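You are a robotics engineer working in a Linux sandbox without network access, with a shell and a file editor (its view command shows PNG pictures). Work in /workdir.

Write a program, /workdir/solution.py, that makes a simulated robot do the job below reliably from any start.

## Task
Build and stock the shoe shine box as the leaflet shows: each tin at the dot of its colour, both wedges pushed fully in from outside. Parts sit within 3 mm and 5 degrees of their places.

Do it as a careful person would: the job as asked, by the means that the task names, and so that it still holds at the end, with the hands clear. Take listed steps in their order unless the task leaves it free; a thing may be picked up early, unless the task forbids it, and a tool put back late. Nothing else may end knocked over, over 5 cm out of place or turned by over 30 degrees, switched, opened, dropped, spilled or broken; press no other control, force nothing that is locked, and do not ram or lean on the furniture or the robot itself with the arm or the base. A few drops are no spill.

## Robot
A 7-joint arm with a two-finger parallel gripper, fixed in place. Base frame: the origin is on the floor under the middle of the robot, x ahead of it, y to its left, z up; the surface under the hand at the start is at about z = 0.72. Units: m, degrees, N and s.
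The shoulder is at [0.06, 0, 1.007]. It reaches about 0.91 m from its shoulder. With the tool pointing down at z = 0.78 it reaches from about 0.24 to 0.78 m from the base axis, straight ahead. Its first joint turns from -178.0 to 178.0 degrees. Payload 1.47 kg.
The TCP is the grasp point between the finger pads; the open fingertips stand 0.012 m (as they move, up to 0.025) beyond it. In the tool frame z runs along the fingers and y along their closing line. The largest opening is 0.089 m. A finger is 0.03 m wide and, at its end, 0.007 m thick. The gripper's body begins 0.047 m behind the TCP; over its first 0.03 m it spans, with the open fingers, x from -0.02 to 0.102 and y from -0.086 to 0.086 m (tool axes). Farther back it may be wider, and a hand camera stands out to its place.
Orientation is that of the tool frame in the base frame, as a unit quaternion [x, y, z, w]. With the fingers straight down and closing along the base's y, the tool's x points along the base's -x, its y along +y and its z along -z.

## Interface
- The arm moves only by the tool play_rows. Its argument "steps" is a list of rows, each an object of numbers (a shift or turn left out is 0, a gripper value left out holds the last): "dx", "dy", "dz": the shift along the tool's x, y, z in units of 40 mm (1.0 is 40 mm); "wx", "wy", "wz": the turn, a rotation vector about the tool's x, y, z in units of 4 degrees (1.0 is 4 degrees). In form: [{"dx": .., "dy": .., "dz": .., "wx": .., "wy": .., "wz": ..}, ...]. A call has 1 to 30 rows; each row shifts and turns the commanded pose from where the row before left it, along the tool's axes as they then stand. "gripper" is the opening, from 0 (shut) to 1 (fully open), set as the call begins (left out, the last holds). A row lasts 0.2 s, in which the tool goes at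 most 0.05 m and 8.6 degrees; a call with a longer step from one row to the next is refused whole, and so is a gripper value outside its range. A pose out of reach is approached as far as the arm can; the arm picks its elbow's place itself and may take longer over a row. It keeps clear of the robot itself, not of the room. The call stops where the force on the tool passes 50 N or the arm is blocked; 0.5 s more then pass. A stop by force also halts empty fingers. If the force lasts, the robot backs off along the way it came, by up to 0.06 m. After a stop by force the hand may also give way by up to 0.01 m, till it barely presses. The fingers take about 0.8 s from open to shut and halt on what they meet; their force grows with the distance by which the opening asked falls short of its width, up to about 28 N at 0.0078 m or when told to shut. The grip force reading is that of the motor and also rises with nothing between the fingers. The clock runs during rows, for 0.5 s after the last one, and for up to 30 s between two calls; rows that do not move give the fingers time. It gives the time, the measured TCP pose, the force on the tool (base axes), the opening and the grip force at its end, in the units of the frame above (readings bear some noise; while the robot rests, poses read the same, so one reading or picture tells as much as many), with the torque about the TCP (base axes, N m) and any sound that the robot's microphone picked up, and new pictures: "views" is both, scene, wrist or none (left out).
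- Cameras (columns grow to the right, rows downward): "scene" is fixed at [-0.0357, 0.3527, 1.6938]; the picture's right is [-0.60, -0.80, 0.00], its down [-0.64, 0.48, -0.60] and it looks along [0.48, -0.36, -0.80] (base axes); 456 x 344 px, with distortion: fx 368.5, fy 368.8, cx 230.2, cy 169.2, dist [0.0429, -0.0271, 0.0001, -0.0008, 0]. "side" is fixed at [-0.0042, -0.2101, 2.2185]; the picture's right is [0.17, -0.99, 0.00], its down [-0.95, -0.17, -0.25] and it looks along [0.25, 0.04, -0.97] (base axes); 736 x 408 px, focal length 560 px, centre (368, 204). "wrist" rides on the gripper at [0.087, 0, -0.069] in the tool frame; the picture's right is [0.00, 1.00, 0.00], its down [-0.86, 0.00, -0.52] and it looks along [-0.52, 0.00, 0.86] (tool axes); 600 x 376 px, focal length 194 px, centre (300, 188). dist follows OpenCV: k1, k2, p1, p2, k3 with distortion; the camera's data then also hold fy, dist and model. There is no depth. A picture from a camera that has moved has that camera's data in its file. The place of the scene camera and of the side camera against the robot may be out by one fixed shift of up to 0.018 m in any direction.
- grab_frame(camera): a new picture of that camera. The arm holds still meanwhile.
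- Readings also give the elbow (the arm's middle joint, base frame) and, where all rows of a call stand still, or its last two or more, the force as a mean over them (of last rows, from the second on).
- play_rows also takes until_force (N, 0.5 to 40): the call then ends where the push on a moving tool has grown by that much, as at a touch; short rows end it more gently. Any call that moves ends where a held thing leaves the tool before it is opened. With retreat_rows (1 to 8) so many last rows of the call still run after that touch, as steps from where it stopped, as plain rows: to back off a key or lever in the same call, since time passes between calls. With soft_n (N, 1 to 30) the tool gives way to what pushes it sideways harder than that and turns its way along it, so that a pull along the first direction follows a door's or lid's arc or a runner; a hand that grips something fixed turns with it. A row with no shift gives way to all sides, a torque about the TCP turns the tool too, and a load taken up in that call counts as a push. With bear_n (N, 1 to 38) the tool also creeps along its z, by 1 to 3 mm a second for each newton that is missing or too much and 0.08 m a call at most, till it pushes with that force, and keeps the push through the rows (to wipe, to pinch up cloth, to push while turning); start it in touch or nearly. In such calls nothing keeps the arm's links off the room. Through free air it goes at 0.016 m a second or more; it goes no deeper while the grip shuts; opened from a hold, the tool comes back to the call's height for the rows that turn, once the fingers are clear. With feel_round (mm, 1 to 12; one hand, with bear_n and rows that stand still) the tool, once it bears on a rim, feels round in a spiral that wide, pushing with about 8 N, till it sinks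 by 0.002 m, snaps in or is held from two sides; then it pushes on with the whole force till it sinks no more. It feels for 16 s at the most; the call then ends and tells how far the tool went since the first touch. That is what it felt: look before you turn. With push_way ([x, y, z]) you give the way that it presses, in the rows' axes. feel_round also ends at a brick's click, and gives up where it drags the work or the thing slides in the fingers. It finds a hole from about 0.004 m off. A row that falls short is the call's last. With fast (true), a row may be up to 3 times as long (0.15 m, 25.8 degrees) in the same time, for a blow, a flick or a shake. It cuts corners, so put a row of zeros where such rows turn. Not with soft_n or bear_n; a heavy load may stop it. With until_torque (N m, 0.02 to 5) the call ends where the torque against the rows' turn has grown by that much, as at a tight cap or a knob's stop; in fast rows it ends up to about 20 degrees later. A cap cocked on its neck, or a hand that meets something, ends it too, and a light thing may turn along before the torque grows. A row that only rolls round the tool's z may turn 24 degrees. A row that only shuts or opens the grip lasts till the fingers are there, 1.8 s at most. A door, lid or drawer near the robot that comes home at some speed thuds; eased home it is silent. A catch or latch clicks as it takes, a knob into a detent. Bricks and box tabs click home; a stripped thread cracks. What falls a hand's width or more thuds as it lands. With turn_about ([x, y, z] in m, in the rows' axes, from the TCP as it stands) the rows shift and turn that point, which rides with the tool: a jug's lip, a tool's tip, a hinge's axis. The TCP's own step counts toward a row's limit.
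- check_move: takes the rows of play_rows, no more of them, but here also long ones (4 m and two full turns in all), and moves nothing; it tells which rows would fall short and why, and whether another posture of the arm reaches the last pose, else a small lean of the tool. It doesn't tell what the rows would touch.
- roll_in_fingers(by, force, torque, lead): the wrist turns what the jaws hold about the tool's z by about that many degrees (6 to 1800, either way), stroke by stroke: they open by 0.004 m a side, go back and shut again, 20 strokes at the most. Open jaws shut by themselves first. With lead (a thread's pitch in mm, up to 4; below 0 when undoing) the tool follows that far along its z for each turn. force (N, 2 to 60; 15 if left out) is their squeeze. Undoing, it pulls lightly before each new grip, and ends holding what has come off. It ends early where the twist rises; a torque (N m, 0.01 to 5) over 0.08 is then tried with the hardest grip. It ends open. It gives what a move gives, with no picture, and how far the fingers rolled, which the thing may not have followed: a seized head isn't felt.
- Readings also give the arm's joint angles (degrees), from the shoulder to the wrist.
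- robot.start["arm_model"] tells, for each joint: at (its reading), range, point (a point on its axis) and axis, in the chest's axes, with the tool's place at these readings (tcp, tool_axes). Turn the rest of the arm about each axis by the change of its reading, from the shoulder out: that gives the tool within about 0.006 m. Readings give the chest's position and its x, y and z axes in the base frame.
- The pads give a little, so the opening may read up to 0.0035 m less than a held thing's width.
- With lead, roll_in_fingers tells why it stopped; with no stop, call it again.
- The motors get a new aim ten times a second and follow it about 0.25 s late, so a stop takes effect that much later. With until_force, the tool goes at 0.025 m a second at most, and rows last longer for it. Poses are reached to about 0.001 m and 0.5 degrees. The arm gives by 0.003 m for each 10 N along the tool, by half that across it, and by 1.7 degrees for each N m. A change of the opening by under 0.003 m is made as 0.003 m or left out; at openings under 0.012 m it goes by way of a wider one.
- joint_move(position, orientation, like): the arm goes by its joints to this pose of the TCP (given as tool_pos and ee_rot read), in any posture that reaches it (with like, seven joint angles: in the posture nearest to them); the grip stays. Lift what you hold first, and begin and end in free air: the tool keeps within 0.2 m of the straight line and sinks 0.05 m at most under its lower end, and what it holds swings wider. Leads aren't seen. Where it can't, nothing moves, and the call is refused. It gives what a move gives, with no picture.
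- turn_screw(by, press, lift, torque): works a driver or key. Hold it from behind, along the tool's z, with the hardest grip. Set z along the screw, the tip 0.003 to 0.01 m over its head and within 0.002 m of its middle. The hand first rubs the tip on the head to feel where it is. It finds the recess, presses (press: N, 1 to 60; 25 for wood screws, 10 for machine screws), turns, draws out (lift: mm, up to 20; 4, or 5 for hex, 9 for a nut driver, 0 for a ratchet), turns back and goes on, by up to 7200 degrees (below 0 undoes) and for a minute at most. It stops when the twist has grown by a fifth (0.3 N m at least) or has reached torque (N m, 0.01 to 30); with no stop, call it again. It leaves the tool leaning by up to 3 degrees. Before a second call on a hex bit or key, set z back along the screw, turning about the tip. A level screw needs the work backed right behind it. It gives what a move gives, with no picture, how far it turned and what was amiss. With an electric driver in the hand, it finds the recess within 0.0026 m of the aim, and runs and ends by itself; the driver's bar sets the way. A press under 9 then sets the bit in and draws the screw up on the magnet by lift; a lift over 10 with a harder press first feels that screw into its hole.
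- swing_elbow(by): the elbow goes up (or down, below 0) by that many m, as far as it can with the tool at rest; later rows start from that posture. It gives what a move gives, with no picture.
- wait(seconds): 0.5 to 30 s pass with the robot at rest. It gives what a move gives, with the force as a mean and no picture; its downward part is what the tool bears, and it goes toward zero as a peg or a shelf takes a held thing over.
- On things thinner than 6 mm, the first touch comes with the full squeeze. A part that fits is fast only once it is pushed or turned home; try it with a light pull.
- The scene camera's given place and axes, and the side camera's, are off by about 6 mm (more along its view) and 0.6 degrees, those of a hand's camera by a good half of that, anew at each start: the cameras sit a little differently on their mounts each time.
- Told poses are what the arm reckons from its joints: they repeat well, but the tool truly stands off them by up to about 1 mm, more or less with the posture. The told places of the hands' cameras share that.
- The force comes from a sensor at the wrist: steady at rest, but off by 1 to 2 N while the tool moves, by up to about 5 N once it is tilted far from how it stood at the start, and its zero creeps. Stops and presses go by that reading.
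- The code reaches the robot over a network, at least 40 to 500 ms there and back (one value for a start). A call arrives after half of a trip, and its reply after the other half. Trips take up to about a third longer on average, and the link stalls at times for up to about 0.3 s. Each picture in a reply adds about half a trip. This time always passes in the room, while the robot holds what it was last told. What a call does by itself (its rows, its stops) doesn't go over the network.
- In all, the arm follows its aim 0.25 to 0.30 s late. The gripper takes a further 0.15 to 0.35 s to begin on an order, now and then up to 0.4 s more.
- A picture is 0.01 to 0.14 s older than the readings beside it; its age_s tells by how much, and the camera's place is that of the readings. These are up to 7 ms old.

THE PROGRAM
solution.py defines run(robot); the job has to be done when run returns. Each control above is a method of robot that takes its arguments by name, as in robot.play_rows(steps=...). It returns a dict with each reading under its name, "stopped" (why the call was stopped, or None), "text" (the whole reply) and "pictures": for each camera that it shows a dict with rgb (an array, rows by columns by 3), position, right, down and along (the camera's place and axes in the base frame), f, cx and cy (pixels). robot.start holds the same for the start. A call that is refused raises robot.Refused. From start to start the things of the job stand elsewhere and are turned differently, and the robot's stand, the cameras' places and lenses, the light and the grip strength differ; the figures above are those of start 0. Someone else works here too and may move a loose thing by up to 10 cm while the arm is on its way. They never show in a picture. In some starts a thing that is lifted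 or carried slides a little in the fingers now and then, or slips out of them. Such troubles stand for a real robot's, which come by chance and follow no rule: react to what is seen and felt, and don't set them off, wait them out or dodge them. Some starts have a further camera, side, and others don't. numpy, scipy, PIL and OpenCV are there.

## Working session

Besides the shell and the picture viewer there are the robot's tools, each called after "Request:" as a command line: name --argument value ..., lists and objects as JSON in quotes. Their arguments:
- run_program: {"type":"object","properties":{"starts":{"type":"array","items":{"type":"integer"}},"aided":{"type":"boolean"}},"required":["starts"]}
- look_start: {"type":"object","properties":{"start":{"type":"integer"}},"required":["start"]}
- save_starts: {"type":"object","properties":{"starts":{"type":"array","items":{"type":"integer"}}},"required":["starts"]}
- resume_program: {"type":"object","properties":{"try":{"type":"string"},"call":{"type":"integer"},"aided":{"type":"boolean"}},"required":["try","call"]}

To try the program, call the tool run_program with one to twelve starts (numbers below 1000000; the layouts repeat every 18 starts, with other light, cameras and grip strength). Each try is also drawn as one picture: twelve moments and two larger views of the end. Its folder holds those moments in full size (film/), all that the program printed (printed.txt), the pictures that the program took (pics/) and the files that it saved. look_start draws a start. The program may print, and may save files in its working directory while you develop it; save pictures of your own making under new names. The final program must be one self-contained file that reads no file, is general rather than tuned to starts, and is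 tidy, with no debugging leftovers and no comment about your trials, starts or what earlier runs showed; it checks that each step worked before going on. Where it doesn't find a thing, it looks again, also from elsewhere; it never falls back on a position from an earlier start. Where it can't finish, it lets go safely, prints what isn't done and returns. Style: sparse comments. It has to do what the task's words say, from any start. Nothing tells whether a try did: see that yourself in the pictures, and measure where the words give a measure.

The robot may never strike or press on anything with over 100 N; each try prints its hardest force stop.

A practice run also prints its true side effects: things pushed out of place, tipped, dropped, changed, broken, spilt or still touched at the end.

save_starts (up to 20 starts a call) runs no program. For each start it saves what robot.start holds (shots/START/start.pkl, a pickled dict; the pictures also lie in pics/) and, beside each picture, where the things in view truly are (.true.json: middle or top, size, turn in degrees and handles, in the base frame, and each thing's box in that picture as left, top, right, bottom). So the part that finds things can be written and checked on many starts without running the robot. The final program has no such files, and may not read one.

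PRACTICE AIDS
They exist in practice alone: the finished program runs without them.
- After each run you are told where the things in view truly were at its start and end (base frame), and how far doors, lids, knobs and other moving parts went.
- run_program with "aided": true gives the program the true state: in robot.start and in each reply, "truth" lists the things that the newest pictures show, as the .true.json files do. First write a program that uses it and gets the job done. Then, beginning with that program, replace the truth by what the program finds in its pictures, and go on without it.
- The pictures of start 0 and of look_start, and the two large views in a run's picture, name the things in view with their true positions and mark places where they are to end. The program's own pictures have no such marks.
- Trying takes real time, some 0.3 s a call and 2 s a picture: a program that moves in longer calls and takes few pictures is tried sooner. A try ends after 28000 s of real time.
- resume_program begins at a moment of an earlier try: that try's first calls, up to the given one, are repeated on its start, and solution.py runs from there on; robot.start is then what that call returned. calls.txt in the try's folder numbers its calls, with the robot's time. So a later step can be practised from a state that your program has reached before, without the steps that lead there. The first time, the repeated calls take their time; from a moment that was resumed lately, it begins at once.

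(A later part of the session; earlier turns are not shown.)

```bash
cd /workdir && ls src runs | head -150 && wc -l src/[a-h]_*.py && cat src/h_job.py
```

```text
runs:
002_start1
003_start0
004_start0
005_start0
006_start0
007_start16
007_start5
008_start18
008_start19
008_start20
008_start25
008_start27
008_start28
008_start29
008_start30
008_start31
008_start32
008_start33
008_start35
009_start0
010_start0
011_start0
011_start13
012_start0
012_start13
013_start0
014_start37
014_start39
014_start40
014_start41
014_start42
014_start43
014_start50
014_start52
016_start57
016_start58
016_start60
016_start62
016_start63
016_start66
016_start69
016_start70
017_start72
017_start73
017_start74
017_start77
017_start79
017_start82
017_start83
017_start85
017_start86
017_start89

src:
__pycache__
a_geom.py
b_shapes.py
build.py
c_see.py
cal0.py
cal1.py
d_arm.py
dev.py
e_move.py
ed.py
f_scene.py
g_grasp.py
h.py
h_job.py
lay.py
mock.py
mont.py
o1.py
t1.py
t10.py
t11.py
t12.py
t13.py
t14.py
t15.py
t16.py
t17.py
t18.py
t19.py
t2.py
t20.py
t21.py
t3.py
t4.py
t5.py
t6.py
t7.py
t8.py
t9.py
util.py
x_base.py
x_drop.py
x_hand.py
x_kin.py
x_survey.py
x_wedge.py
  230 src/a_geom.py
  215 src/b_shapes.py
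  272 src/c_see.py
  123 src/d_arm.py
  112 src/e_move.py
  253 src/f_scene.py
  230 src/g_grasp.py
  367 src/h_job.py
 1802 total


# ---------------------------------------------------------------- the job

class Seat:
    """Where one of some like parts belongs: at a pose in the anchor's frame, reached along way over the length run.

    push is the force with which it is pressed home.
    """

    def __init__(self, choices, anchor, place, yaw, run, push, way=-Z):
        self.name, self.choices, self.anchor, self.part, self.put_off = choices[0].name, choices, anchor, None, 0
        self.local, self.run, self.push, self.local_way = pose(MM * np.array(place)) @ turn(Z, yaw), run * MM, push, way

    @property
    def T(self):
        return self.anchor.part.T @ self.local

    @property
    def way(self):
        return self.anchor.part.T[:3, :3] @ self.local_way

    @property
    def sideways(self):
        return not self.local_way[2]

    def holds(self, T):
        distance, degrees = apart(T, self.T, self.part.shape.centre)
        return distance < 0.0026 and degrees < 4.5


def spiral(count, along, across):
    """Offsets that fill an ellipse from its middle outward."""
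    return [pose(np.sqrt(k) * (np.cos(2.4 * k) * along + np.sin(2.4 * k) * across)) for k in range(count)]


class Job(Planner):
    HOVER = 0.008

    def __init__(self, robot):
        super().__init__(robot)
        self.steps, self.origin = [], None

    def prepare(self):
        tins = {c: Part(f"{c} tin", kind) for c, kind in TIN_KINDS.items()}
        brushes = {c: Part(f"{c} brush", BRUSH_KINDS[c]) for c in ("red", "beige", "black")}
        bar, footrest, dauber = Part("top bar", BAR_KIND), Part("footrest", FOOTREST_KIND), Part("dauber", DAUBER_KIND)
        slats, panels, bottles, wedges = ([Part(name, kind), Part(name, kind)] for name, kind in (
            ("slat", SLAT_KIND), ("end panel", PANEL_KIND), ("bottle", BOTTLE_KIND), ("wedge", WEDGE_KIND)))
        dots = self.survey([bar, *slats, *panels, footrest, Part("bowl", BOWL_KIND), *brushes.values(), *bottles,
                            *list(tins.values())[::-1], dauber, *wedges])
        base = Seat([self.plate], None, (0, 0, 0), 0, 0, 0)
        base.part = self.plate
        ends = [Seat(panels, base, (0, y, -DEPTH), yaw, DEPTH, 12) for y, yaw in ((SPAN, 0), (-SPAN, 180))]
        top = Seat([bar], base, (0, 0, 119 - DEPTH), 90, 36, 8)
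        self.steps = [
            [Seat([tins[c]], base, (x, y, 28 - DEPTH), 0, DEPTH, 10) for c, (x, y) in zip(dots, TIN_SLOTS)],
            [Seat([brushes[c]], base, (x, y, -DEPTH), 90, DEPTH, 5) for c, (x, y) in POCKETS.items()]
            + [Seat(bottles, base, (x, y, -DEPTH), 0, DEPTH, 12) for x, y in BOTTLE_HOLES]
            + [Seat([dauber], base, (*DAUBER_HOLE, -DEPTH), 0, DEPTH, 6)],
            ends,
            [Seat(slats, base, (x, 0, 36 - DEPTH), 90, 34, 8) for x in (72, -72)],
            [top],
            [Seat(wedges, end, (0, -1.3, 131), -90, 31, 6, -Y) for end in ends],
            [Seat([footrest], top, (0, 0, 12), 180, 10, 8)]]
        self.dots = dots  #D
        for s, i in zip(sum(self.steps, []), RESUME['seats'] if RESUME else []): s.part = i and self.parts[i]  #D

    def confirm(self, part, views):
        """Takes a new look at the part that is to be picked, and refines its pose."""
        views.append(self.look())
        merit, T = self.judge(part, part.T, views[-1:], (3, 3, 0.5, 1, 1, 3))
        log('  confirm', round(merit, 2), show(inv(part.T) @ T))  #D
        if merit < 0.17 or apart(T, part.T, part.shape.centre)[0] > 0.004:
            part.miss()
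            raise Trouble(f"the {part.name} is not where it was")
        part.T = self.judge(part, T, views, (1, 1, 0.3, 0.3, 0.3, 1), (3, 2, 2))[1]

    def take(self, part, grip):
        spin, tool, width, slack = grip
        back, views = spin @ tool @ shift(z=-Site.BACK), []
        log('take', part.name, 'grip', show(tool), 'tilt', round(angle((part.T @ spin @ tool)[:3, 2], -Z)), 't', self.reply['time_s'])  #D
        self.grip(width + PLAY)
        self.travel(self.over(part.T @ back))
        self.confirm(part, views)
        known = self.standing()
        self.recheck(views, part.centre, 0.18, self.GONE)
        if self.standing() != known:
            raise Trouble(f"something near the {part.name} has moved")
        self.creep(part.T @ back)
        self.confirm(part, views)
        self.creep(part.T @ spin @ tool, 0.0025)
        self.grip(0)
        if not width - slack < self.opening < width + 0.004:
            log('  gripped', self.opening, self.force)  #D
            self.grip(width + PLAY)
            self.slide(part.T @ back)
            part.miss()
            raise Trouble(f"the fingers missed the {part.name}")
        off = inv(self.tool) @ part.T @ spin @ tool
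        self.held, self.width, self.origin = part, width, (part.T, spin)
        self.hold = twist(np.r_[off[:3, 3] * (1, 0, 1), rotvec(off) * (0, 1, 0)]) @ inv(tool)
        if not self.slide(shift(z=0.015) @ self.aim, 0.005, until_force=15):
            self.release(PLAY)
            part.miss()
            raise Trouble(f"the {part.name} is caught")
        part.misses.clear()
        self.rise()

    def gauge(self, view, doubt=1):
        """Looks whether the held part has slid out along the fingers or turned in them, and how it sits now."""
        part, tool = self.held, view.hand.T
        loose = (0.5 * doubt, 0.3, 0.7, 0.15, 0.5 * doubt ** 2, 0.15)
        fits = [self.judge(part, tool @ shift(z=slid) @ self.hold, [view], loose, (3 * doubt, 3, 2), tool[:3, :3])
                for slid in (0, 0.003, 0.006, 0.009, 0.012)]
        merit, T = max(fits, key=lambda c: c[0])
        log('  gauge', np.array([f[0] for f in fits]), show(inv(tool) @ (T if merit > fits[0][0] + 0.1 else fits[0][1]) @ inv(self.hold)), 'SLID' * int(merit > fits[0][0] + 0.1))  #D
        dump(self, 'gauge', part, tool @ self.hold, view)  #D
        self.hold = inv(tool) @ (T if merit > fits[0][0] + 0.1 else fits[0][1])

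    def locate(self, anchor, views, doubt=1):
        """Refines the pose of a part that others go onto. A panel may lean."""
        lean = 0.5 if anchor.kind is PANEL_KIND else 0.05
        loose = doubt * np.array((0.7, 0.7, 0.3, lean, 0.05, 0.15))
        merit, T = self.judge(anchor, anchor.T, views, loose, (4 * doubt, 4, 2.5, 2))
        log('  anchor', round(merit, 2), show(inv(anchor.T) @ T))  #D
        if merit > self.LIKELY:
            anchor.T = T

    def sight(self, seat, doubt=1):
        view = self.look()
        self.gauge(view, doubt)
        self.locate(seat.anchor.part, [view], doubt)

    def back_off(self):
        self.slide(self.aim @ shift(z=-Site.BACK), 0.01)
        self.rise()

    def release(self, play):
        part = self.held
        part.T, self.held = self.tool @ self.hold, None
        self.grip(self.width + play)
        self.back_off()

    def put_down(self, T, spin):
        part = self.held
        self.travel(self.over(T @ spin @ inv(self.hold)))
        self.gauge(self.look())
        tool = T @ spin @ inv(self.hold)
        self.slide(shift(z=0.015) @ tool, until_force=6)
        self.slide(shift(z=-0.008) @ tool, 0.002, until_force=3)
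        log('  put down', show(inv(T @ spin) @ self.tool @ self.hold))  #D
        self.release(PLAY)
        merit, part.T = self.judge(part, T, [self.look()], (5, 5, 1, 4, 4, 6), (10, 6, 4, 2.5, 2))
        log('  lies', round(merit, 2), show(inv(T) @ part.T))  #D
        if merit < self.SURE:
            part.lose()

    def short_of(self, tool, way):
        return (tool - self.tool)[:3, 3] @ way

    def press(self, seat, home):
        """Lowers the held part into its seat. While it lands on the rim, it is tried again a little aside.

        A part that has slid unseen reaches the bottom up to 7 mm early.
        """
        across = unit((seat.T[:3, 1] if abs(home[2, 1]) > 0.7 else home[:3, 1]) * (1, 1, 0))
        for aside in spiral(20, 0.85 * MM * np.cross(across, Z), 0.45 * MM * across):
            above, below = (shift(z=z) @ aside @ home for z in (seat.run + self.HOVER, -0.008))
            self.slide(above)
            self.slide(below, 0.0015, until_force=4)
            log('  peck', 1e3 * (self.tool - home)[:3, 3], '' if self.stopped else 'free', end='')  #D
            if self.stopped and self.short_of(home, -Z) < 0.88 * seat.run:
                self.slide(below, 0.001, until_force=seat.push)
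                log(' push', 1e3 * (self.tool - home)[:3, 3], end='')  #D
            log('')  #D
            if self.short_of(home, -Z) < 0.007:
                return True
            self.slide(shift(z=above[2, 3] - self.aim[2, 3]) @ self.aim, 0.006)
        return False

    def shove(self, seat, home, past):
        """Pushes a wedge up to its head. That makes the panel sway, so the hand then eases back with it."""
        self.slide(pose(past * seat.way) @ home, 0.0015, until_force=seat.push)
        log('  shove', 1e3 * (self.tool - home)[:3, 3] @ seat.T[:3, :3], self.stopped is not None, self.force @ seat.T[:3, :3])  #D
        return self.short_of(home, seat.way) < 0.002 and self.slide(home, 0.0006)

    def drive(self, seat, home):
        """Feels for the top bar with the held wedge, and slides it along that into the panel."""
        outside = pose(-seat.run * seat.way)
        if not self.slide(shift(z=-0.008) @ outside @ home, 0.001, until_force=3):
            log('  touch', 1e3 * (self.tool - home)[2, 3])  #D
            home = shift(z=self.tool[2, 3] - home[2, 3] + 0.0005) @ home
        for aside in (0, 1.5, -1.5):
            beside = pose(aside * MM * np.cross(seat.way, Z)) @ home
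            self.slide(outside @ beside, 0.004)
            if self.shove(seat, beside, 0.002):
                return True
            self.slide(outside @ beside, 0.002)
        self.slide(shift(z=self.HOVER) @ self.aim)
        return False

    def insert(self, seat, spin):
        def home():
            return seat.T @ spin @ inv(self.hold)

        def hover():
            return pose(self.HOVER * Z - seat.run * seat.way) @ home()

        part = self.held
        self.travel(self.over(hover()))
        self.sight(seat)
        self.slide(shift(z=self.aim[2, 3] - hover()[2, 3]) @ hover())
        self.creep(hover(), 0.007)
        for doubt in (1, 3):
            self.sight(seat, doubt)
            if (self.drive if seat.sideways else self.press)(seat, home()):
                self.release(LET_GO)
                part.T, part.seated, seat.part = seat.T, True, part
                return self.review([seat])
        raise Trouble(f"the {seat.name} does not go in")

    def nudge(self, seat, past):
        """Pushes a wedge that stands out with the shut fingertips."""
        homes = [seat.T @ shift(WEDGE.bounds[0, 0] - 0.0155, 0, 0.005 + finger_reach(0)) @ turn(Z, yaw) @ DOWN for yaw in (0, 180)]
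        home = homes[np.argmin(np.nan_to_num(np.abs(postures(homes)[:, 6]), nan=np.inf))]
        outside = pose(-seat.run * seat.way) @ home
        self.grip(0)
        self.travel(self.over(outside))
        self.creep(outside)
        self.shove(seat, home, past)
        self.slide(pose(-0.01 * seat.way) @ self.aim, 0.002)
        self.rise()

    def find_at(self, seat, views):
        """The pose that the views show for the part in a seat, and how well."""
        part = seat.part
        if seat.sideways:
            self.locate(seat.anchor.part, views)
        kept = self.judge(part, seat.T, views, (0.7, 0.7, 0.7, 0.5, 0.5, 0.5), (3, 2.5, 2))
        best = max((self.judge(part, pose(-out * seat.way) @ seat.T, views, (2, 2, 2, 3, 3, 3), (5, 3, 2))
                    for out in np.arange(0, seat.run, 0.004)), key=lambda c: c[0])
        log('  review', part.name, len(views), round(kept[0], 2), show(inv(seat.T) @ kept[1]), round(best[0], 2), show(inv(seat.T) @ best[1]))  #D
        dump(self, 'seated', part, seat.T, views[-1])  #D
        return best if best[0] > kept[0] + 0.12 else kept

    def inspect(self, seat, views):
        merit, T = self.find_at(seat, views)
        if merit < self.SURE or not seat.holds(T):
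            views += self.look_at(apply(seat.T, seat.part.shape.centre), 0.2, heading(self.frame[:3, 0]) + np.array([-60, 60]))
            merit, T = self.find_at(seat, views)
        return merit, T

    def review(self, seats):
        """Checks by sight that the parts sit in these seats. Those that don't count as loose again."""
        views = [self.look()]
        for seat in seats:
            part, (merit, T) = seat.part, self.inspect(seat, views)
            for past in (0.003, 0.006, 0.012) if seat.sideways else ():
                if merit > self.LIKELY and (seat.T - T)[:3, 3] @ seat.way > 0.0012:
                    self.nudge(seat, past)
                    views = [self.look()]
                    merit, T = self.inspect(seat, views)
            if merit < 0.27 or not seat.holds(T):
                part.T, part.seated, seat.part = T, False, None
                if merit < self.SURE:
                    part.lose()
                raise Trouble(f"the {seat.name} does not sit in its place")

    def relocate(self, part, move):
        self.take(part, move.grip)
        self.put_down(move.stop, move.spin)
        self.regain()

    def fill(self, seat):
        loose = [part for part in seat.choices if not part.seated]
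        part = min(loose, key=lambda p: np.inf if p.T is None else np.linalg.norm(p.centre - seat.T[:3, 3]) + (not p.upright))
        for attempt in range(6):
            if part.T is None:
                self.look_for(part)
            if part.T is None:
                raise Trouble(f"the {part.name} was not found")
            move = self.plan(part, Site(self, part, seat.T, seat.way, seat.run + 0.004, LET_GO))
            if not move and seat.put_off and not attempt:
                move = self.plan_rescue(part)
                log('rescue', part.name, bool(move))  #D
            if not move:
                break
            if move.stop is None:
                self.take(part, move.grip)
                return self.insert(seat, move.spin)
            self.relocate(part, move)
        seat.put_off += 1
        raise Trouble(f"no grip gets the {part.name} to its place")

    def make_way(self, step):
        """Moves aside the parts of later steps that this one would shut in."""
        ghosts = [Body(seat.name, seat.choices[0].shape, seat.T) for seat in step]
        later = self.steps[self.steps.index(step) + 1:]
        for part in self.standing():
            near = part.T is not None and any(part.gap(ghost, 0.1) < 0.1 for ghost in ghosts)
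            if near and not part.seated and any(part in seat.choices for seats in later for seat in seats):
                move = self.plan_aside(part, ghosts)
                if move:
                    self.relocate(part, move)

    def withdraw(self):
        """Lifts the hand clear, and puts what it holds back."""
        try:
            self.slide(shift(z=0.01) @ self.aim, 0.005)
            self.rise()
            if self.held:
                self.put_down(*self.origin)
        except Trouble:
            if self.held:
                self.slide(shift(z=-0.25) @ self.aim, 0.004, until_force=3)
                part = self.held
                self.release(PLAY)
                part.lose()

    def advance(self, step):
        """Fills the step's open seats; one that could not be filled waits for the others."""
        self.regain()
        if not any(seat.part for seat in step):
            self.make_way(step)
        for seat in sorted(step, key=lambda seat: seat.put_off):
            if seat.part is None:
                keep(self)  #D
                self.fill(seat)
                self.regain()
        keep(self)  #D
        if step[0].sideways and not self.steps[-1][0].part:
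            self.nudge(step[0], 0.0008)  # pushing in the second wedge eases the first
        if len(step) > 1:
            self.look_at(np.mean([seat.part.centre for seat in step], axis=0), 0.25, [heading(self.frame[:3, 0])])
            self.review(step)

    def complete(self, step):
        for tries_left in range(6 + len(step), -1, -1):
            try:
                return self.advance(step)
            except Trouble as trouble:
                log("TROUBLE", trouble, self.reply["time_s"], self.robot.n, self.stopped, self.force)  #D
                self.withdraw()
                keep(self)  #D
                if not tries_left:
                    raise
                print(f"Trying again: {trouble}.")

    def build(self):
        for step in self.steps:
            if all(seat.part for seat in step): continue  #D
            self.complete(step)
        self.complete(self.steps[-2])  # the footrest may have shaken the wedges


def run(robot):
    robot = Counted(robot)  #D
    job = Job(robot)
    try:
        job.prepare()
        job.build()
        print("The box is built and stocked.")
    except (Trouble, robot.Refused) as trouble:
        missing = [seat.name for step in job.steps for seat in step if seat.part is None]
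        print(f"Stopped: {trouble}. Not fitted: {', '.join(missing) or 'nothing' if job.steps else 'everything'}.")
    log('time', job.reply['time_s'], 'cpu', round(time.process_time()))  #D
```

```bash
cd /workdir && cat src/f_scene.py && cat src/build.py && cat src/x_drop.py
```

```text
# ---------------------------------------------------------------- finding things

Guess = namedtuple("Guess", "merit T")


def ranked(guesses):
    return sorted(guesses, key=lambda guess: -guess.merit)


def distinct(guesses, points, spacing):
    """The guesses, best first, in which these points of the part lie elsewhere than in any better one."""
    kept = []
    for guess in ranked(guesses):
        if all(np.abs(apply(guess.T, points) - apply(other.T, points)).max() > spacing for other in kept):
            kept.append(guess)
    return kept


class Bench(Mover):
    """Keeps track of what lies where. frame is at the middle of the plate's top, with its x away from the robot."""
    REGION = (-0.24, 0.26), (-0.68, 0.52)
    PLAIN, FOUND, SURE, LIKELY, GONE = 0.72, 0.58, 0.5, 0.38, 0.12

    def __init__(self, robot):
        super().__init__(robot)
        self.plate, self.frame = Part("base plate", Kind(PLATE, [])), shift(z=TABLE_HEIGHT - TABLE.bounds[1, 2])
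        self.plate.seated, self.cradles, self.supports = True, [], []

    def ground(self, x, y):
        """The height of the plate, the mat or the table, against the plate's top."""
        low, high = MAT.bounds
        inside = np.minimum(np.minimum(x - low[0], high[0] - x), high[1] - np.abs(y))
        off_plate = (np.abs(x) > PLATE.bounds[1, 0]) | (np.abs(y) > PLATE.bounds[1, 1])
        return off_plate * (low[2] + (high[2] - low[2]) * np.clip(0.5 + inside / 0.03, 0, 1))

    def hiding(self, body):
        return self.standing(body) + self.cradles + (self.load(self.tool) if body is not self.held else [])

    def judge(self, body, T, views, loose, reaches=(6, 4, 2.5, 2), axes=None):
        """Fits the body near T. Returns how well the pictures then bear it out, and its pose."""
        others = self.hiding(body)
        views, _ = best_views(body.shape, T, views, others)
        T, quality = fit(body.shape, T, views, loose, others, reaches, self.frame[:3, :3] if axes is None else axes)
        return quality * min(1, colour_fit(body.shape, T, views, others) / 0.33), T

    def plausibility(self, part, T):
        """How well a loose part can lie so: borne by other things, and inside none but a hole or a cradle of its kind."""
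        body, others = Body(part.name, part.shape, T), self.standing(part, self.plate)
        if any(np.linalg.norm(body.centre - other.centre) < 0.012 for other in others):
            return 0
        own = [c for c in self.cradles if c.shape is part.kind.cradle]
        gaps = {b: body.gap(b, 0.006) for b in others + self.supports + self.cradles + [self.plate]}
        near, points = [b for b in gaps if gaps[b] < 0.006], apply(T, part.shape.probes)
        local = apply(inv(self.plate.T), points)
        in_hole = ((local[:, None, :2] > HOLES[:, 0]) & (local[:, None, :2] < HOLES[:, 1])).all(2).any(1)
        held_up = any(gaps[b] < -0.004 for b in own) or (local[in_hole, 2] < -0.004).any()
        gaps[self.plate] = PLATE.distance(local[~in_hole]).min(initial=0)
        depth = max(-gap - 0.004 * (b in others) for b, gap in gaps.items() if b not in own)
        if held_up:
            borne = True
        elif len(near) == 1 and near[0] not in others + self.cradles:
            borne = part.kind.odds(T)
        else:
            touching = points[np.any([b.shape.distance(apply(inv(b.T), points)) < 0.007 for b in near] + [0 * in_hole], axis=0)]
            base = np.float32((touching - body.centre)[:, :2] / MM)
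            borne = len(base) and cv2.pointPolygonTest(cv2.convexHull(base), (0, 0), True) > -6
        return np.clip(1.6 - depth / 0.006, 0, 1) * (1 if borne else 0.7)

    def weigh(self, part, T, views, loose=(6, 6, 4, 5, 5, 6)):
        """Judges a guess at a loose part. It counts for less if the views show little of it."""
        others = self.hiding(part)
        views, shown = best_views(part.shape, T, views, others)
        merit, T = self.judge(part, T, views, loose) if views else (0, T)
        misses = sum(np.linalg.norm(apply(T, part.shape.centre) - place) < 0.012 for place in part.misses)
        merit *= min(1, 0.5 + 0.22 * shown) * 0.85 ** misses * bristle_fit(part.shape, T, views, others)
        return Guess(merit * (part.kind.odds(T) or 0.88) * self.plausibility(part, T), T)

    def search(self, part, scan, rests, count):
        """Guesses at the part, if it lies in one of these ways."""
        peaks = [Guess(score * 0.9 ** rank, T) for rest, period, _ in rests for rank, (score, T)
                 in enumerate(scan.candidates(part.shape, rest, period, 6, self.standing(part)))]
        return [self.weigh(part, T, scan.views) for _, T in ranked(peaks)[:count]]

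    def vary(self, part, guesses, count, views, changes):
        """Adds new fits that begin from the best guesses, changed about the part's middle."""
        middle = pose(part.shape.centre)
        return guesses + [self.weigh(part, T @ middle @ change @ inv(middle), views, (5, 5, 5, 7, 7, 7))
                          for _, T in distinct(guesses, part.shape.bounds, 0.005)[:count] for change in changes(T)]

    def guesses(self, part, scan):
        return [guess for rest in part.kind.rests for guess in self.vary(
            part, self.search(part, scan, [rest], 6), 2, scan.views, lambda T: (AS_IS, turn(T[2, :3], 180)))]

    def choose(self, part, guesses, views):
        """The best guess. A part that seems to stand nearly upright is taken to do so, unless the pictures clearly say otherwise."""
        merit, T = best = ranked([Guess(0, None)] + guesses)[0]
        if merit and angle(T[:3, 2], Z) < 25:
            middle = pose(apply(T, part.shape.centre))
            straight = middle @ turn(unit(np.cross(T[:3, 2], Z)), angle(T[:3, 2], Z)) @ inv(middle) @ T
            other = self.weigh(part, straight, views, (4, 4, 4, 0.2, 0.2, 4))
            if other.merit > merit - 0.08:
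                return Guess(max(merit, other.merit), other.T)
        return best

    def guess_near(self, part, views, place, reach):
        """The best guess around a place. If the part isn't plainly at rest, it may lean on other things."""
        def shakes(size, count):
            return lambda _: [twist(size * MM * np.repeat((1, 1.5 / part.shape.radius), 3) * rng.normal(size=6)) for _ in range(count)]

        region, rng = [(middle - reach, middle + reach) for middle in apply(inv(self.frame), place)[:2]], np.random.default_rng(0)
        found = self.guesses(part, Scan(views, self.frame, *region, self.ground))
        if self.choose(part, found, views).merit < self.PLAIN:
            pitch = np.clip(part.shape.radius / 18, 0.0025, 0.0045)
            flat = Scan(views, self.frame, *region, lambda x, y: 0 * x + TABLE.bounds[1, 2], pitch)
            found = self.vary(part, found, 3, views, shakes(5, 10)) + self.search(part, flat, part.kind.leans, 100)
            found = self.vary(part, found, 4, views, lambda _: [turn(X, a) for a in (90, 180, 270)] + [turn(Y, 180), turn(Z, 180)])
            for size in (5, 4, 3, 5, 4, 3, 3, 2):
                found = self.vary(part, found, 4, views, shakes(size, 6))
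        return self.choose(part, found, views)

    def spot_plate(self, views):
        scan = Scan(views, self.frame, (0, 0.85), (-0.7, 0.7), lambda x, y: 0 * x)
        found = [self.judge(self.plate, T @ turn(Z, yaw), views, (15, 15, 10, 1, 1, 4), (8, 5, 3, 2))
                 for _, T in scan.candidates(PLATE, AS_IS, 360, 4) for yaw in (0, 180)]
        log('plate', [round(f[0], 2) for f in found])  #D
        return max(found + [(0, None)], key=lambda c: c[0])

    def find_plate(self):
        bearing, views = heading(outward(self.tool[:3, 3])), []
        for aside in (0, 35, -35, 70, -70):
            self.travel(pose(SHOULDER) @ turn(Z, bearing + aside) @ shift(0.42, 0, 0.08) @ turn(Y, -15) @ DOWN)
            views.append(self.look())
            merit, T = self.spot_plate(views)
            if merit > self.SURE:
                return self.settle(T, UNSEEN)
        raise Trouble("the base plate was not found")

    def settle(self, T, floor):
        """Takes T as the plate's pose, and puts the furniture around it."""
        self.plate.T = T
        self.frame = pose(T[:3, 3]) @ turn(Z, heading(T[:3, 0] * np.sign(T[:3, 0] @ outward(T[:3, 3]))))
        self.floor = Body("floor", floor, self.frame)
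        self.supports = [Body("support", shape, self.frame) for shape in (MAT, TABLE, CORNER_STOPS)]
        self.fixtures[1:] = self.supports + [Body("leaflets", LEAFLETS, self.frame)]

    def calibrate(self):
        """Fits the plate and the camera's mount together, and fixes the plate's height by touching it."""
        views = self.look_at(self.plate.T[:3, 3], 0.26, heading(self.frame[:3, 0]) + np.array([-110, -40, 40, 110]))
        T, _ = fit(PLATE, self.plate.T, views, (10, 10, 5, 1, 1, 3), reaches=(12, 8, 5))
        top = apply(T, PLATE.skin[PLATE.normal[:, 2] > 0.9])
        View.pine = np.median(np.vstack([v.colours(top[v.shows(top)]) for v in views]), axis=0)
        T, _ = fit(PLATE, T, views, (5, 5, 5, 0.3, 0.3, 2, 4, 4, 4, 0.4, 0.4, 0.4), reaches=(6, 4, 2.5, 2, 2))
        spot = pose(apply(T, (0.07, 0.015, 0))) @ turn(Z, heading(outward(T[:3, 3]))) @ DOWN @ shift(z=-finger_reach(0))
        self.grip(0)
        self.travel(self.over(spot))
        above = self.aim
        self.slide(shift(z=0.03) @ spot)
        touched = not self.slide(shift(z=-0.014) @ spot, 0.003, until_force=3)
        lower = spot[2, 3] - self.tool[2, 3]
        self.slide(above)
        self.grip(FULL_OPENING)
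        if touched and abs(lower) < 0.012:
            T, _ = fit(PLATE, shift(z=-lower) @ T, views, (5, 5, 0.01, 0.1, 0.1, 2, 4, 4, 4, 0.4, 0.4, 0.4), reaches=(4, 2.5, 2, 2))
        log('calibrated', touched, lower * 1e3, show(T), show(View.mount))  #D
        self.settle(T, UNSEEN)
        return views

    def sweep(self):
        """Looks over the whole bench."""
        spots = [(0.11, 0.33), (-0.05, 0.33), (-0.05, 0.12), (0.11, 0.12), (0.11, -0.12), (-0.05, -0.12),
                 (-0.05, -0.32), (0.11, -0.32), (0.11, -0.5), (-0.05, -0.5)]
        return [view for x, y in spots for view in self.look_at(apply(self.frame, (x, y, -0.02)), 0.28, [heading(self.frame[:3, 0])])]

    def survey(self, parts):
        if RESUME: return restore(self, parts)  #D
        self.find_plate()
        views = self.calibrate()
        dots = self.read_dots(views)
        scan = Scan(views + self.sweep(), self.frame, *self.REGION, self.ground)
        self.parts, self.cradles = [self.plate] + parts, [Body("cradle", BAR_RESTS, self.frame)]
        for part in parts:
            part.merit, part.T = self.choose(part, self.guesses(part, scan), scan.views)
            if part.T is not None and part.merit < self.LIKELY:
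                part.lose()
        log('found', np.array([p.merit for p in parts]), dots)  #D
        if all(part.T is not None for part in parts if part.kind is PANEL_KIND):
            self.settle(self.plate.T, STRAYS)
        for part in parts:
            if part.T is not None and (part.merit < self.SURE or (part.kind in BRUSH_KINDS.values() and not part.upright)):
                part.lose()
                self.look_for(part)
        self.regain()
        self.cradles += [Body("cradle", p.kind.cradle, p.T) for p in self.standing() if p.kind.cradle and p.upright]
        return dots

    def read_dots(self, views):
        """The colours of the dots beside the tin slots."""
        seen = []
        for _, y in TIN_SLOTS:
            dot = apply(self.plate.T, MM * slab(ring(2, DOT_X, y, 8), [0]))
            seen.append(np.median(np.vstack([v.colours(dot[v.shows(dot)]) for v in views]), axis=0))
        log('dots', np.array([[likeness(s, c) for c in TINS] for s in seen]))  #D
        return max(itertools.permutations(TINS), key=lambda order: sum(np.log(likeness(s, c) + 1e-6) for s, c in zip(seen, order)))

    def recheck(self, views, near, within, least):
        """Loses the loose parts around a place that these views no longer bear out."""
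        for part in self.standing():
            skin = apply(part.T, part.shape.skin[::5])
            if not part.seated and np.linalg.norm((part.centre - near)[:2]) < within:
                clear = [view for view in views if view.shows(skin, self.hiding(part)).mean() > 0.8]
                if clear:
                    merit, T = self.judge(part, part.T, clear, (2, 2, 1, 1, 1, 2))
                    if merit < 0.3: log('  recheck', part.name, round(merit, 2), show(inv(part.T) @ T))  #D
                    if merit < least or (merit > self.LIKELY and apart(T, part.T, part.shape.centre)[0] > 0.005):
                        log('recheck loses', part.name, merit)  #D
                        part.lose()

    def look_round(self, place, distance):
        below = np.r_[place[:2], self.frame[2, 3]]
        return self.look_at(below, distance, heading(self.frame[:3, 0]) + np.array([-70, 0, 70]))

    def look_closer(self, part, guess, views):
        log('  lead', part.name, round(guess.merit, 2), show(inv(self.frame) @ guess.T))  #D
        place = apply(guess.T, part.shape.centre)
        return self.guess_near(part, views + self.look_round(place, 0.2), place, part.shape.radius + 0.04)

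    def sightings(self, part):
        """Guesses at a lost part: around its last place, then over the whole bench."""
        if part.last_place is not None:
            views = self.look_round(part.last_place, 0.25)
            self.recheck(views, part.last_place, 0.2, 0.3)
            guess = self.guess_near(part, views, part.last_place, max(0.2, part.shape.radius + 0.1))
            yield self.look_closer(part, guess, views) if self.GONE < guess.merit < self.PLAIN else guess
        scan = Scan(self.sweep(), self.frame, *self.REGION, self.ground)
        for guess in distinct(self.guesses(part, scan), part.shape.centre, 0.04)[:3]:
            yield self.look_closer(part, guess, scan.views)

    def look_for(self, part):
        best = Guess(self.LIKELY, None)
        for guess in self.sightings(part):
            best = ranked([best, guess])[0]
            if best.merit > self.FOUND:
                break
        part.merit, part.T, part.last_place = *best, None
        log('sought', part.name, round(part.merit, 2), part.T is not None and show(inv(self.frame) @ part.T))  #D

    def regain(self):
        """Looks for whatever has gone from its place, so that the hand does not run into it."""
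        for part in self.parts * 2:
            if part.T is None and part.last_place is not None:
                self.look_for(part)
import sys,glob
final='final' in sys.argv
s=''.join(open(f).read() for f in sorted(glob.glob('/workdir/src/[a-h]_*.py')))
args=[a for a in sys.argv[1:] if a!='final']
if args and args[0]=='resume':
    st=[l for l in open(f'/workdir/runs/{args[1]}/states.txt') if l.startswith("{'n': %s,"%args[2])][0].strip()
    s=s.replace('RESUME = None','RESUME = '+st);args=args[3:]
for f in args: s+='\n\n'+open('/workdir/src/'+f).read()
if final: s=''.join(l for l in s.splitlines(True) if not l.rstrip().endswith('#D'))
compile(s,'solution.py','exec');open('/workdir/solution.py','w').write(s);print(len(s.splitlines()),'lines')
# practice only: lets go of some parts in mid-carry, to exercise the recovery
import traceback
ODDS = {"tin": .2, "brush": .3, "bottle": .25, "dauber": .5, "panel": .25, "slat": .25, "bar": .4, "wedge": .3, "footrest": .5}
class Job(Job):
    rng, dropped = None, []
    def travel(self, goal):
        self.rng = self.rng or np.random.default_rng(int(self.robot.start['pictures']['wrist']['rgb'].sum()))
        p = self.held
        if p and p not in self.dropped and np.linalg.norm((goal - self.tool)[:3, 3]) > .08:
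            self.dropped.append(p)
            if self.rng.random() < ODDS[p.name.split()[-1]]:
                stop = self.route(goal)[0]
                mid = self.joints + self.rng.uniform(.1, .8) * (stop - self.joints)
                self.swing(mid)
                way = unit((tool_at(stop) - self.tool)[:3, 3]) @ self.aim[:3, :3] * .012 / .04
                log('LETGO', p.name, (apply(inv(self.frame) @ self.tool @ self.hold, p.shape.centre) * 1e3).round())
                self.read(self.robot.play_rows(steps=[dict(zip(('dx', 'dy', 'dz'), way.tolist()))] * 3, gripper=(self.width + .012) / FULL_OPENING))
                self.aim = self.tool
                self.grip(0)
                self.check()
        super().travel(goal)
    def complete(self, step):
        try: super().complete(step)
        except Trouble as e:
            log('STEPFAILED', e)
            if step[0].name in ('end panel', 'top bar'): raise
```

```bash
cd /workdir && cat src/d_arm.py src/e_move.py
```

```text
# ---------------------------------------------------------------- the arm

SHOULDER = np.array([0.06, 0, 1.007])
JOINT_POINTS = SHOULDER + MM * np.array([(0, 0, 0), (0, 0, 0), (0, 0, 293), (52.5, 0, 293), (-25, 0, 635.5),
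                                         (-25, 0, 635.5), (-101, 0, 732.5)])
STRETCHED = pose(SHOULDER + (-0.101, 0, 0.8823), np.diag([-1, -1, 1]))
JOINT_LIMITS = np.array([(-165, 165), (-100, 105), (-1, 1), (40, 172), (-150, 150), (14, 135), (-165, 165)])
FULL_OPENING = 0.089


class Trouble(Exception):
    """A step did not go as planned."""


def tool_at(joints):
    T = np.eye(4)
    for point, axis, q in zip(JOINT_POINTS, (Z, Y, Z, Y, Z, Y, Z), joints):
        T = T @ pose(point) @ turn(axis, q) @ pose(-point)
    return T @ STRETCHED


def forearm_at(tool, joints):
    T = tool @ inv(STRETCHED)
    for i, axis in ((6, Z), (5, Y)):
        T = T @ pose(JOINT_POINTS[i]) @ turn(axis, -joints[i]) @ pose(-JOINT_POINTS[i])
    return Body("forearm", FOREARM, T @ pose(JOINT_POINTS[5]))


def postures(tools):
    """Joint angles with the elbow straight up for each tool pose; NaN where there are none."""
    tools = np.reshape(tools, (-1, 4, 4))
    tcp, x, z = tools[:, :3, 3] - SHOULDER, tools[:, :3, 0], tools[:, :3, 2]
    upper, fore = np.hypot(0.0525, 0.293), np.hypot(0.0775, 0.3425)
    upper_lean, fore_lean = np.arctan2(0.0525, 0.293), np.arctan2(-0.0775, 0.3425)
    forearm = unit((tcp - 0.2468 * z) * (1, 1, 0))
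    for _ in range(14):
        y6 = unit(np.cross(forearm, z))
        x6 = np.cross(y6, z)
        wrist = tcp + 0.076 * x6 - 0.2468 * z
        out = unit(wrist * (1, 1, 0))
        cosine = ((wrist ** 2).sum(1) - upper ** 2 - fore ** 2) / (2 * upper * fore)
        bend = np.arccos(np.clip(cosine, -1, 1))
        q2 = (np.arctan2((wrist * out).sum(1), wrist[:, 2]) - upper_lean
              - np.arctan2(fore * np.sin(bend), upper + fore * np.cos(bend)))
        q4 = bend + upper_lean - fore_lean
        before, forearm = forearm, np.sin(q2 + q4)[:, None] * out + np.cos(q2 + q4)[:, None] * Z

    def between(a, b, axis):
        return np.arctan2((np.cross(a, b) * axis).sum(1), (a * b).sum(1))

    joints = np.degrees(np.c_[np.arctan2(out[:, 1], out[:, 0]), q2, 0 * q2, q4, between(np.cross(Z, out), y6, forearm),
                              between(forearm, z, y6), between(-x6, x, z)])
    valid = ((joints > JOINT_LIMITS[:, 0]) & (joints < JOINT_LIMITS[:, 1])).all(1)
    joints[~valid | (np.linalg.norm(before - forearm, axis=1) > 0.003)] = np.nan
    return joints


class Arm:
    """Wraps the robot's controls. aim is the commanded pose, hold the held part's pose in the tool's frame."""

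    def __init__(self, robot):
        self.robot = robot
        self.read(robot.start)
        self.aim = self.tool
        self.held, self.hold, self.width = None, None, None

    def read(self, reply):
        self.tool = pose(reply["tool_pos"], Rotation.from_quat(reply["ee_rot"]).as_matrix())
        self.joints, self.opening = np.array(reply["joint angles"], float), reply["opening"]
        self.force, self.stopped = np.array(reply["force"], float), reply["stopped"]
        self.reply = reply  #D

    def slide(self, goal, step=0.015, **options):
        """Goes straight to the goal. Returns whether it got there without a stop."""
        start, way, spin = self.aim, goal[:3, 3] - self.aim[:3, 3], rotvec(inv(self.aim) @ goal)
        n = int(max(np.linalg.norm(way) / step, np.degrees(np.linalg.norm(spin)) / 4)) + 1
        rows = []
        for i in range(n):
            axes = (start @ twist(np.r_[0, 0, 0, spin * i / n]))[:3, :3]
            values = np.r_[way @ axes / 0.04, np.degrees(spin) / 4] / n
            rows.append(dict(zip(("dx", "dy", "dz", "wx", "wy", "wz"), values.tolist())))
        for i in range(0, n, 30):
            self.read(self.robot.play_rows(steps=rows[i:i + 30], **options))
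            if self.stopped:
                break
        done = min(1, (self.tool - start)[:3, 3] @ way / (way @ way + 1e-9)) if self.stopped else 1
        self.aim = pose(done * way) @ start @ twist(np.r_[0, 0, 0, spin * max(0, done)])
        self.check()
        return not self.stopped

    def swing(self, joints, halvings=3):
        goal = tool_at(joints)
        try:
            self.read(self.robot.joint_move(position=goal[:3, 3].tolist(), like=joints.tolist(),
                                            orientation=Rotation.from_matrix(goal[:3, :3]).as_quat().tolist()))
        except self.robot.Refused as refusal:
            log('refused', halvings, self.joints, joints, refusal)  #D
            if not halvings:
                raise Trouble(f"a move was refused: {refusal}")
            self.swing((self.joints + joints) / 2, halvings - 1)
            return self.swing(joints, halvings - 1)
        self.aim = self.tool if self.stopped else goal
        self.check()
        if self.stopped:
            raise Trouble(f"a move was {self.stopped}")

    def grip(self, opening):
        self.read(self.robot.play_rows(steps=[{}], gripper=float(np.clip(opening / FULL_OPENING, 0, 1))))

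    def look(self):
        return View(self.robot.grab_frame(camera="wrist")["pictures"]["wrist"], self.opening)

    def check(self):
        if self.held and self.opening < self.width - 0.005:
            self.grip(0)
            self.width = self.opening
            if self.opening < 0.003:
                part, self.held = self.held, None
                part.T = self.tool @ self.hold
                part.lose()
                raise Trouble(f"the {part.name} slipped out of the fingers")


DOWN = pose(axes=np.diag([1, -1, -1]))
ROOM = 0.02


def outward(point):
    return unit((point - SHOULDER) * (1, 1, 0))


class Mover(Arm):
    """Moves the hand, and what it holds, clear of the bodies that it knows. Sideways it moves only over the floor."""

    def __init__(self, robot):
        super().__init__(robot)
        self.fixtures, self.parts = [Body("column", COLUMN, np.eye(4))], []
        self.floor = Body("floor", block((-1000, 1000), (-1000, 1000), (0, 170)), shift(z=TABLE_HEIGHT))

    def standing(self, *apart_from):
        return [b for b in self.parts if b.T is not None and b is not self.held and b not in apart_from]

    def load(self, tool):
        return [Body("load", self.held.shape, tool @ self.hold)] if self.held else []

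    def room(self, joints, limit):
        """The free distance around the hand, its load and the forearm, up to the limit."""
        tool = tool_at(joints)
        movers = [Body("hand", hand_shape(self.opening), tool), forearm_at(tool, joints)] + self.load(tool)
        for a, b in itertools.product(movers, self.standing() + self.fixtures + [self.floor]):
            limit = a.gap(b, limit)
        return limit

    def over(self, tool):
        """The lowest pose above this one from which the hand is free to move off."""
        tools = [shift(z=rise) @ tool for rise in np.arange(0, 0.3, 0.01)]
        for higher, joints in zip(tools, postures(tools)):
            if not np.isnan(joints[0]):
                tool = higher
                if self.room(joints, ROOM) >= ROOM:
                    break
        return tool

    def clear_way(self, stops, room):
        """Whether the way through these postures keeps its distance, as far as its two ends allow."""
        way = []
        for a, b in zip(stops, stops[1:]):
            way += list(np.linspace(a, b, int(np.radians(np.abs(b - a)) @ (0.6, 0.5, 0.3, 0.4, 0.2, 0.3, 0.15) / 0.025) + 2))
        ends = [(tool_at(q)[:3, 3], self.room(q, room)) for q in (way[0], way[-1])]
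        for joints in way[len(way) // 2::4] + way:
            place = tool_at(joints)[:3, 3]
            need = min([room] + [free - 2 * MM + 0.1 * np.linalg.norm(place - end) for end, free in ends])
            if self.room(joints, need) < need:
                return False
        return True

    @staticmethod
    def raised(tool, height):
        inward = -outward(tool[:3, 3])
        steps = sorted(np.arange(-0.1, 0.3, 0.02), key=abs)
        joints = postures([pose(s * inward + max(0, height - tool[2, 3]) * Z) @ tool for s in steps])
        return [q for q in joints if not np.isnan(q[0])][:1]

    def detours(self, goal, end):
        yield []
        for rise in (0.03, 0.07, 0.12, 0.18, 0.25, 0.32):
            height = max(self.tool[2, 3], goal[2, 3]) + rise
            first, second = self.raised(self.tool, height), self.raised(goal, height)
            yield from (first, second, first + second)
        first, second = ([np.array([q[0], 0, q[2], 90, 0, 90, q[6]])] for q in (self.joints, end))
        yield from (first, second, first + second)

    def route(self, goal):
        end = postures(goal)[0]
        if np.isnan(end[0]):
            raise Trouble("the pose is out of reach")
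        for room in (0.025, 0.018, 0.012, 0.008):
            for by_way_of in self.detours(goal, end):
                if self.clear_way([self.joints] + by_way_of + [end], room):
                    return by_way_of + [end]
        raise Trouble("there is no free way")

    def travel(self, goal):
        for stop in self.route(goal):
            legs = int((np.abs(stop - self.joints) / (55, 90, 90, 90, 70, 90, 120)).max()) + 1
            for joints in np.linspace(self.joints, stop, legs + 1)[1:]:
                self.swing(joints)

    def rise(self):
        self.slide(self.over(self.aim))

    def creep(self, goal, slack=0.0):
        if not self.slide(goal, until_force=6) and np.linalg.norm((goal - self.tool)[:3, 3]) > slack:
            raise Trouble("the hand met something on its way")

    def vantages(self, target, distance, yaw):
        """Tool poses that show the target, best first. At yaw, the camera's side of the hand is to point."""
        out = outward(target)
        sight = CAMERA[:3, 3] + distance * unit(np.array([-0.25, 0, 1]))
        choices = itertools.product((0, 20, -20, 45, -45, 75, -75, 110, -110, 180), (0, 12, -12, 24, 36, 48), (0, 0.05, 0.1))
        choices = sorted(choices, key=lambda c: abs(c[0]) / 2 + abs(c[1]) + 400 * c[2])
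        tools = np.array([pose(target) @ turn(np.cross(out, Z), lean) @ turn(Z, yaw + aside) @ DOWN @ pose(-sight - back * Z)
                          for aside, lean, back in choices])
        return (T for T, q in zip(tools, postures(tools)) if not np.isnan(q[0]) and self.room(q, ROOM) >= ROOM)

    def look_at(self, target, distance, yaws):
        """Views of the target from those of these sides that the hand can get to."""
        views = []
        for yaw in yaws:
            for tool in itertools.islice(self.vantages(target, distance, yaw), 1):
                self.travel(tool)
                views.append(self.look())
        return views
```

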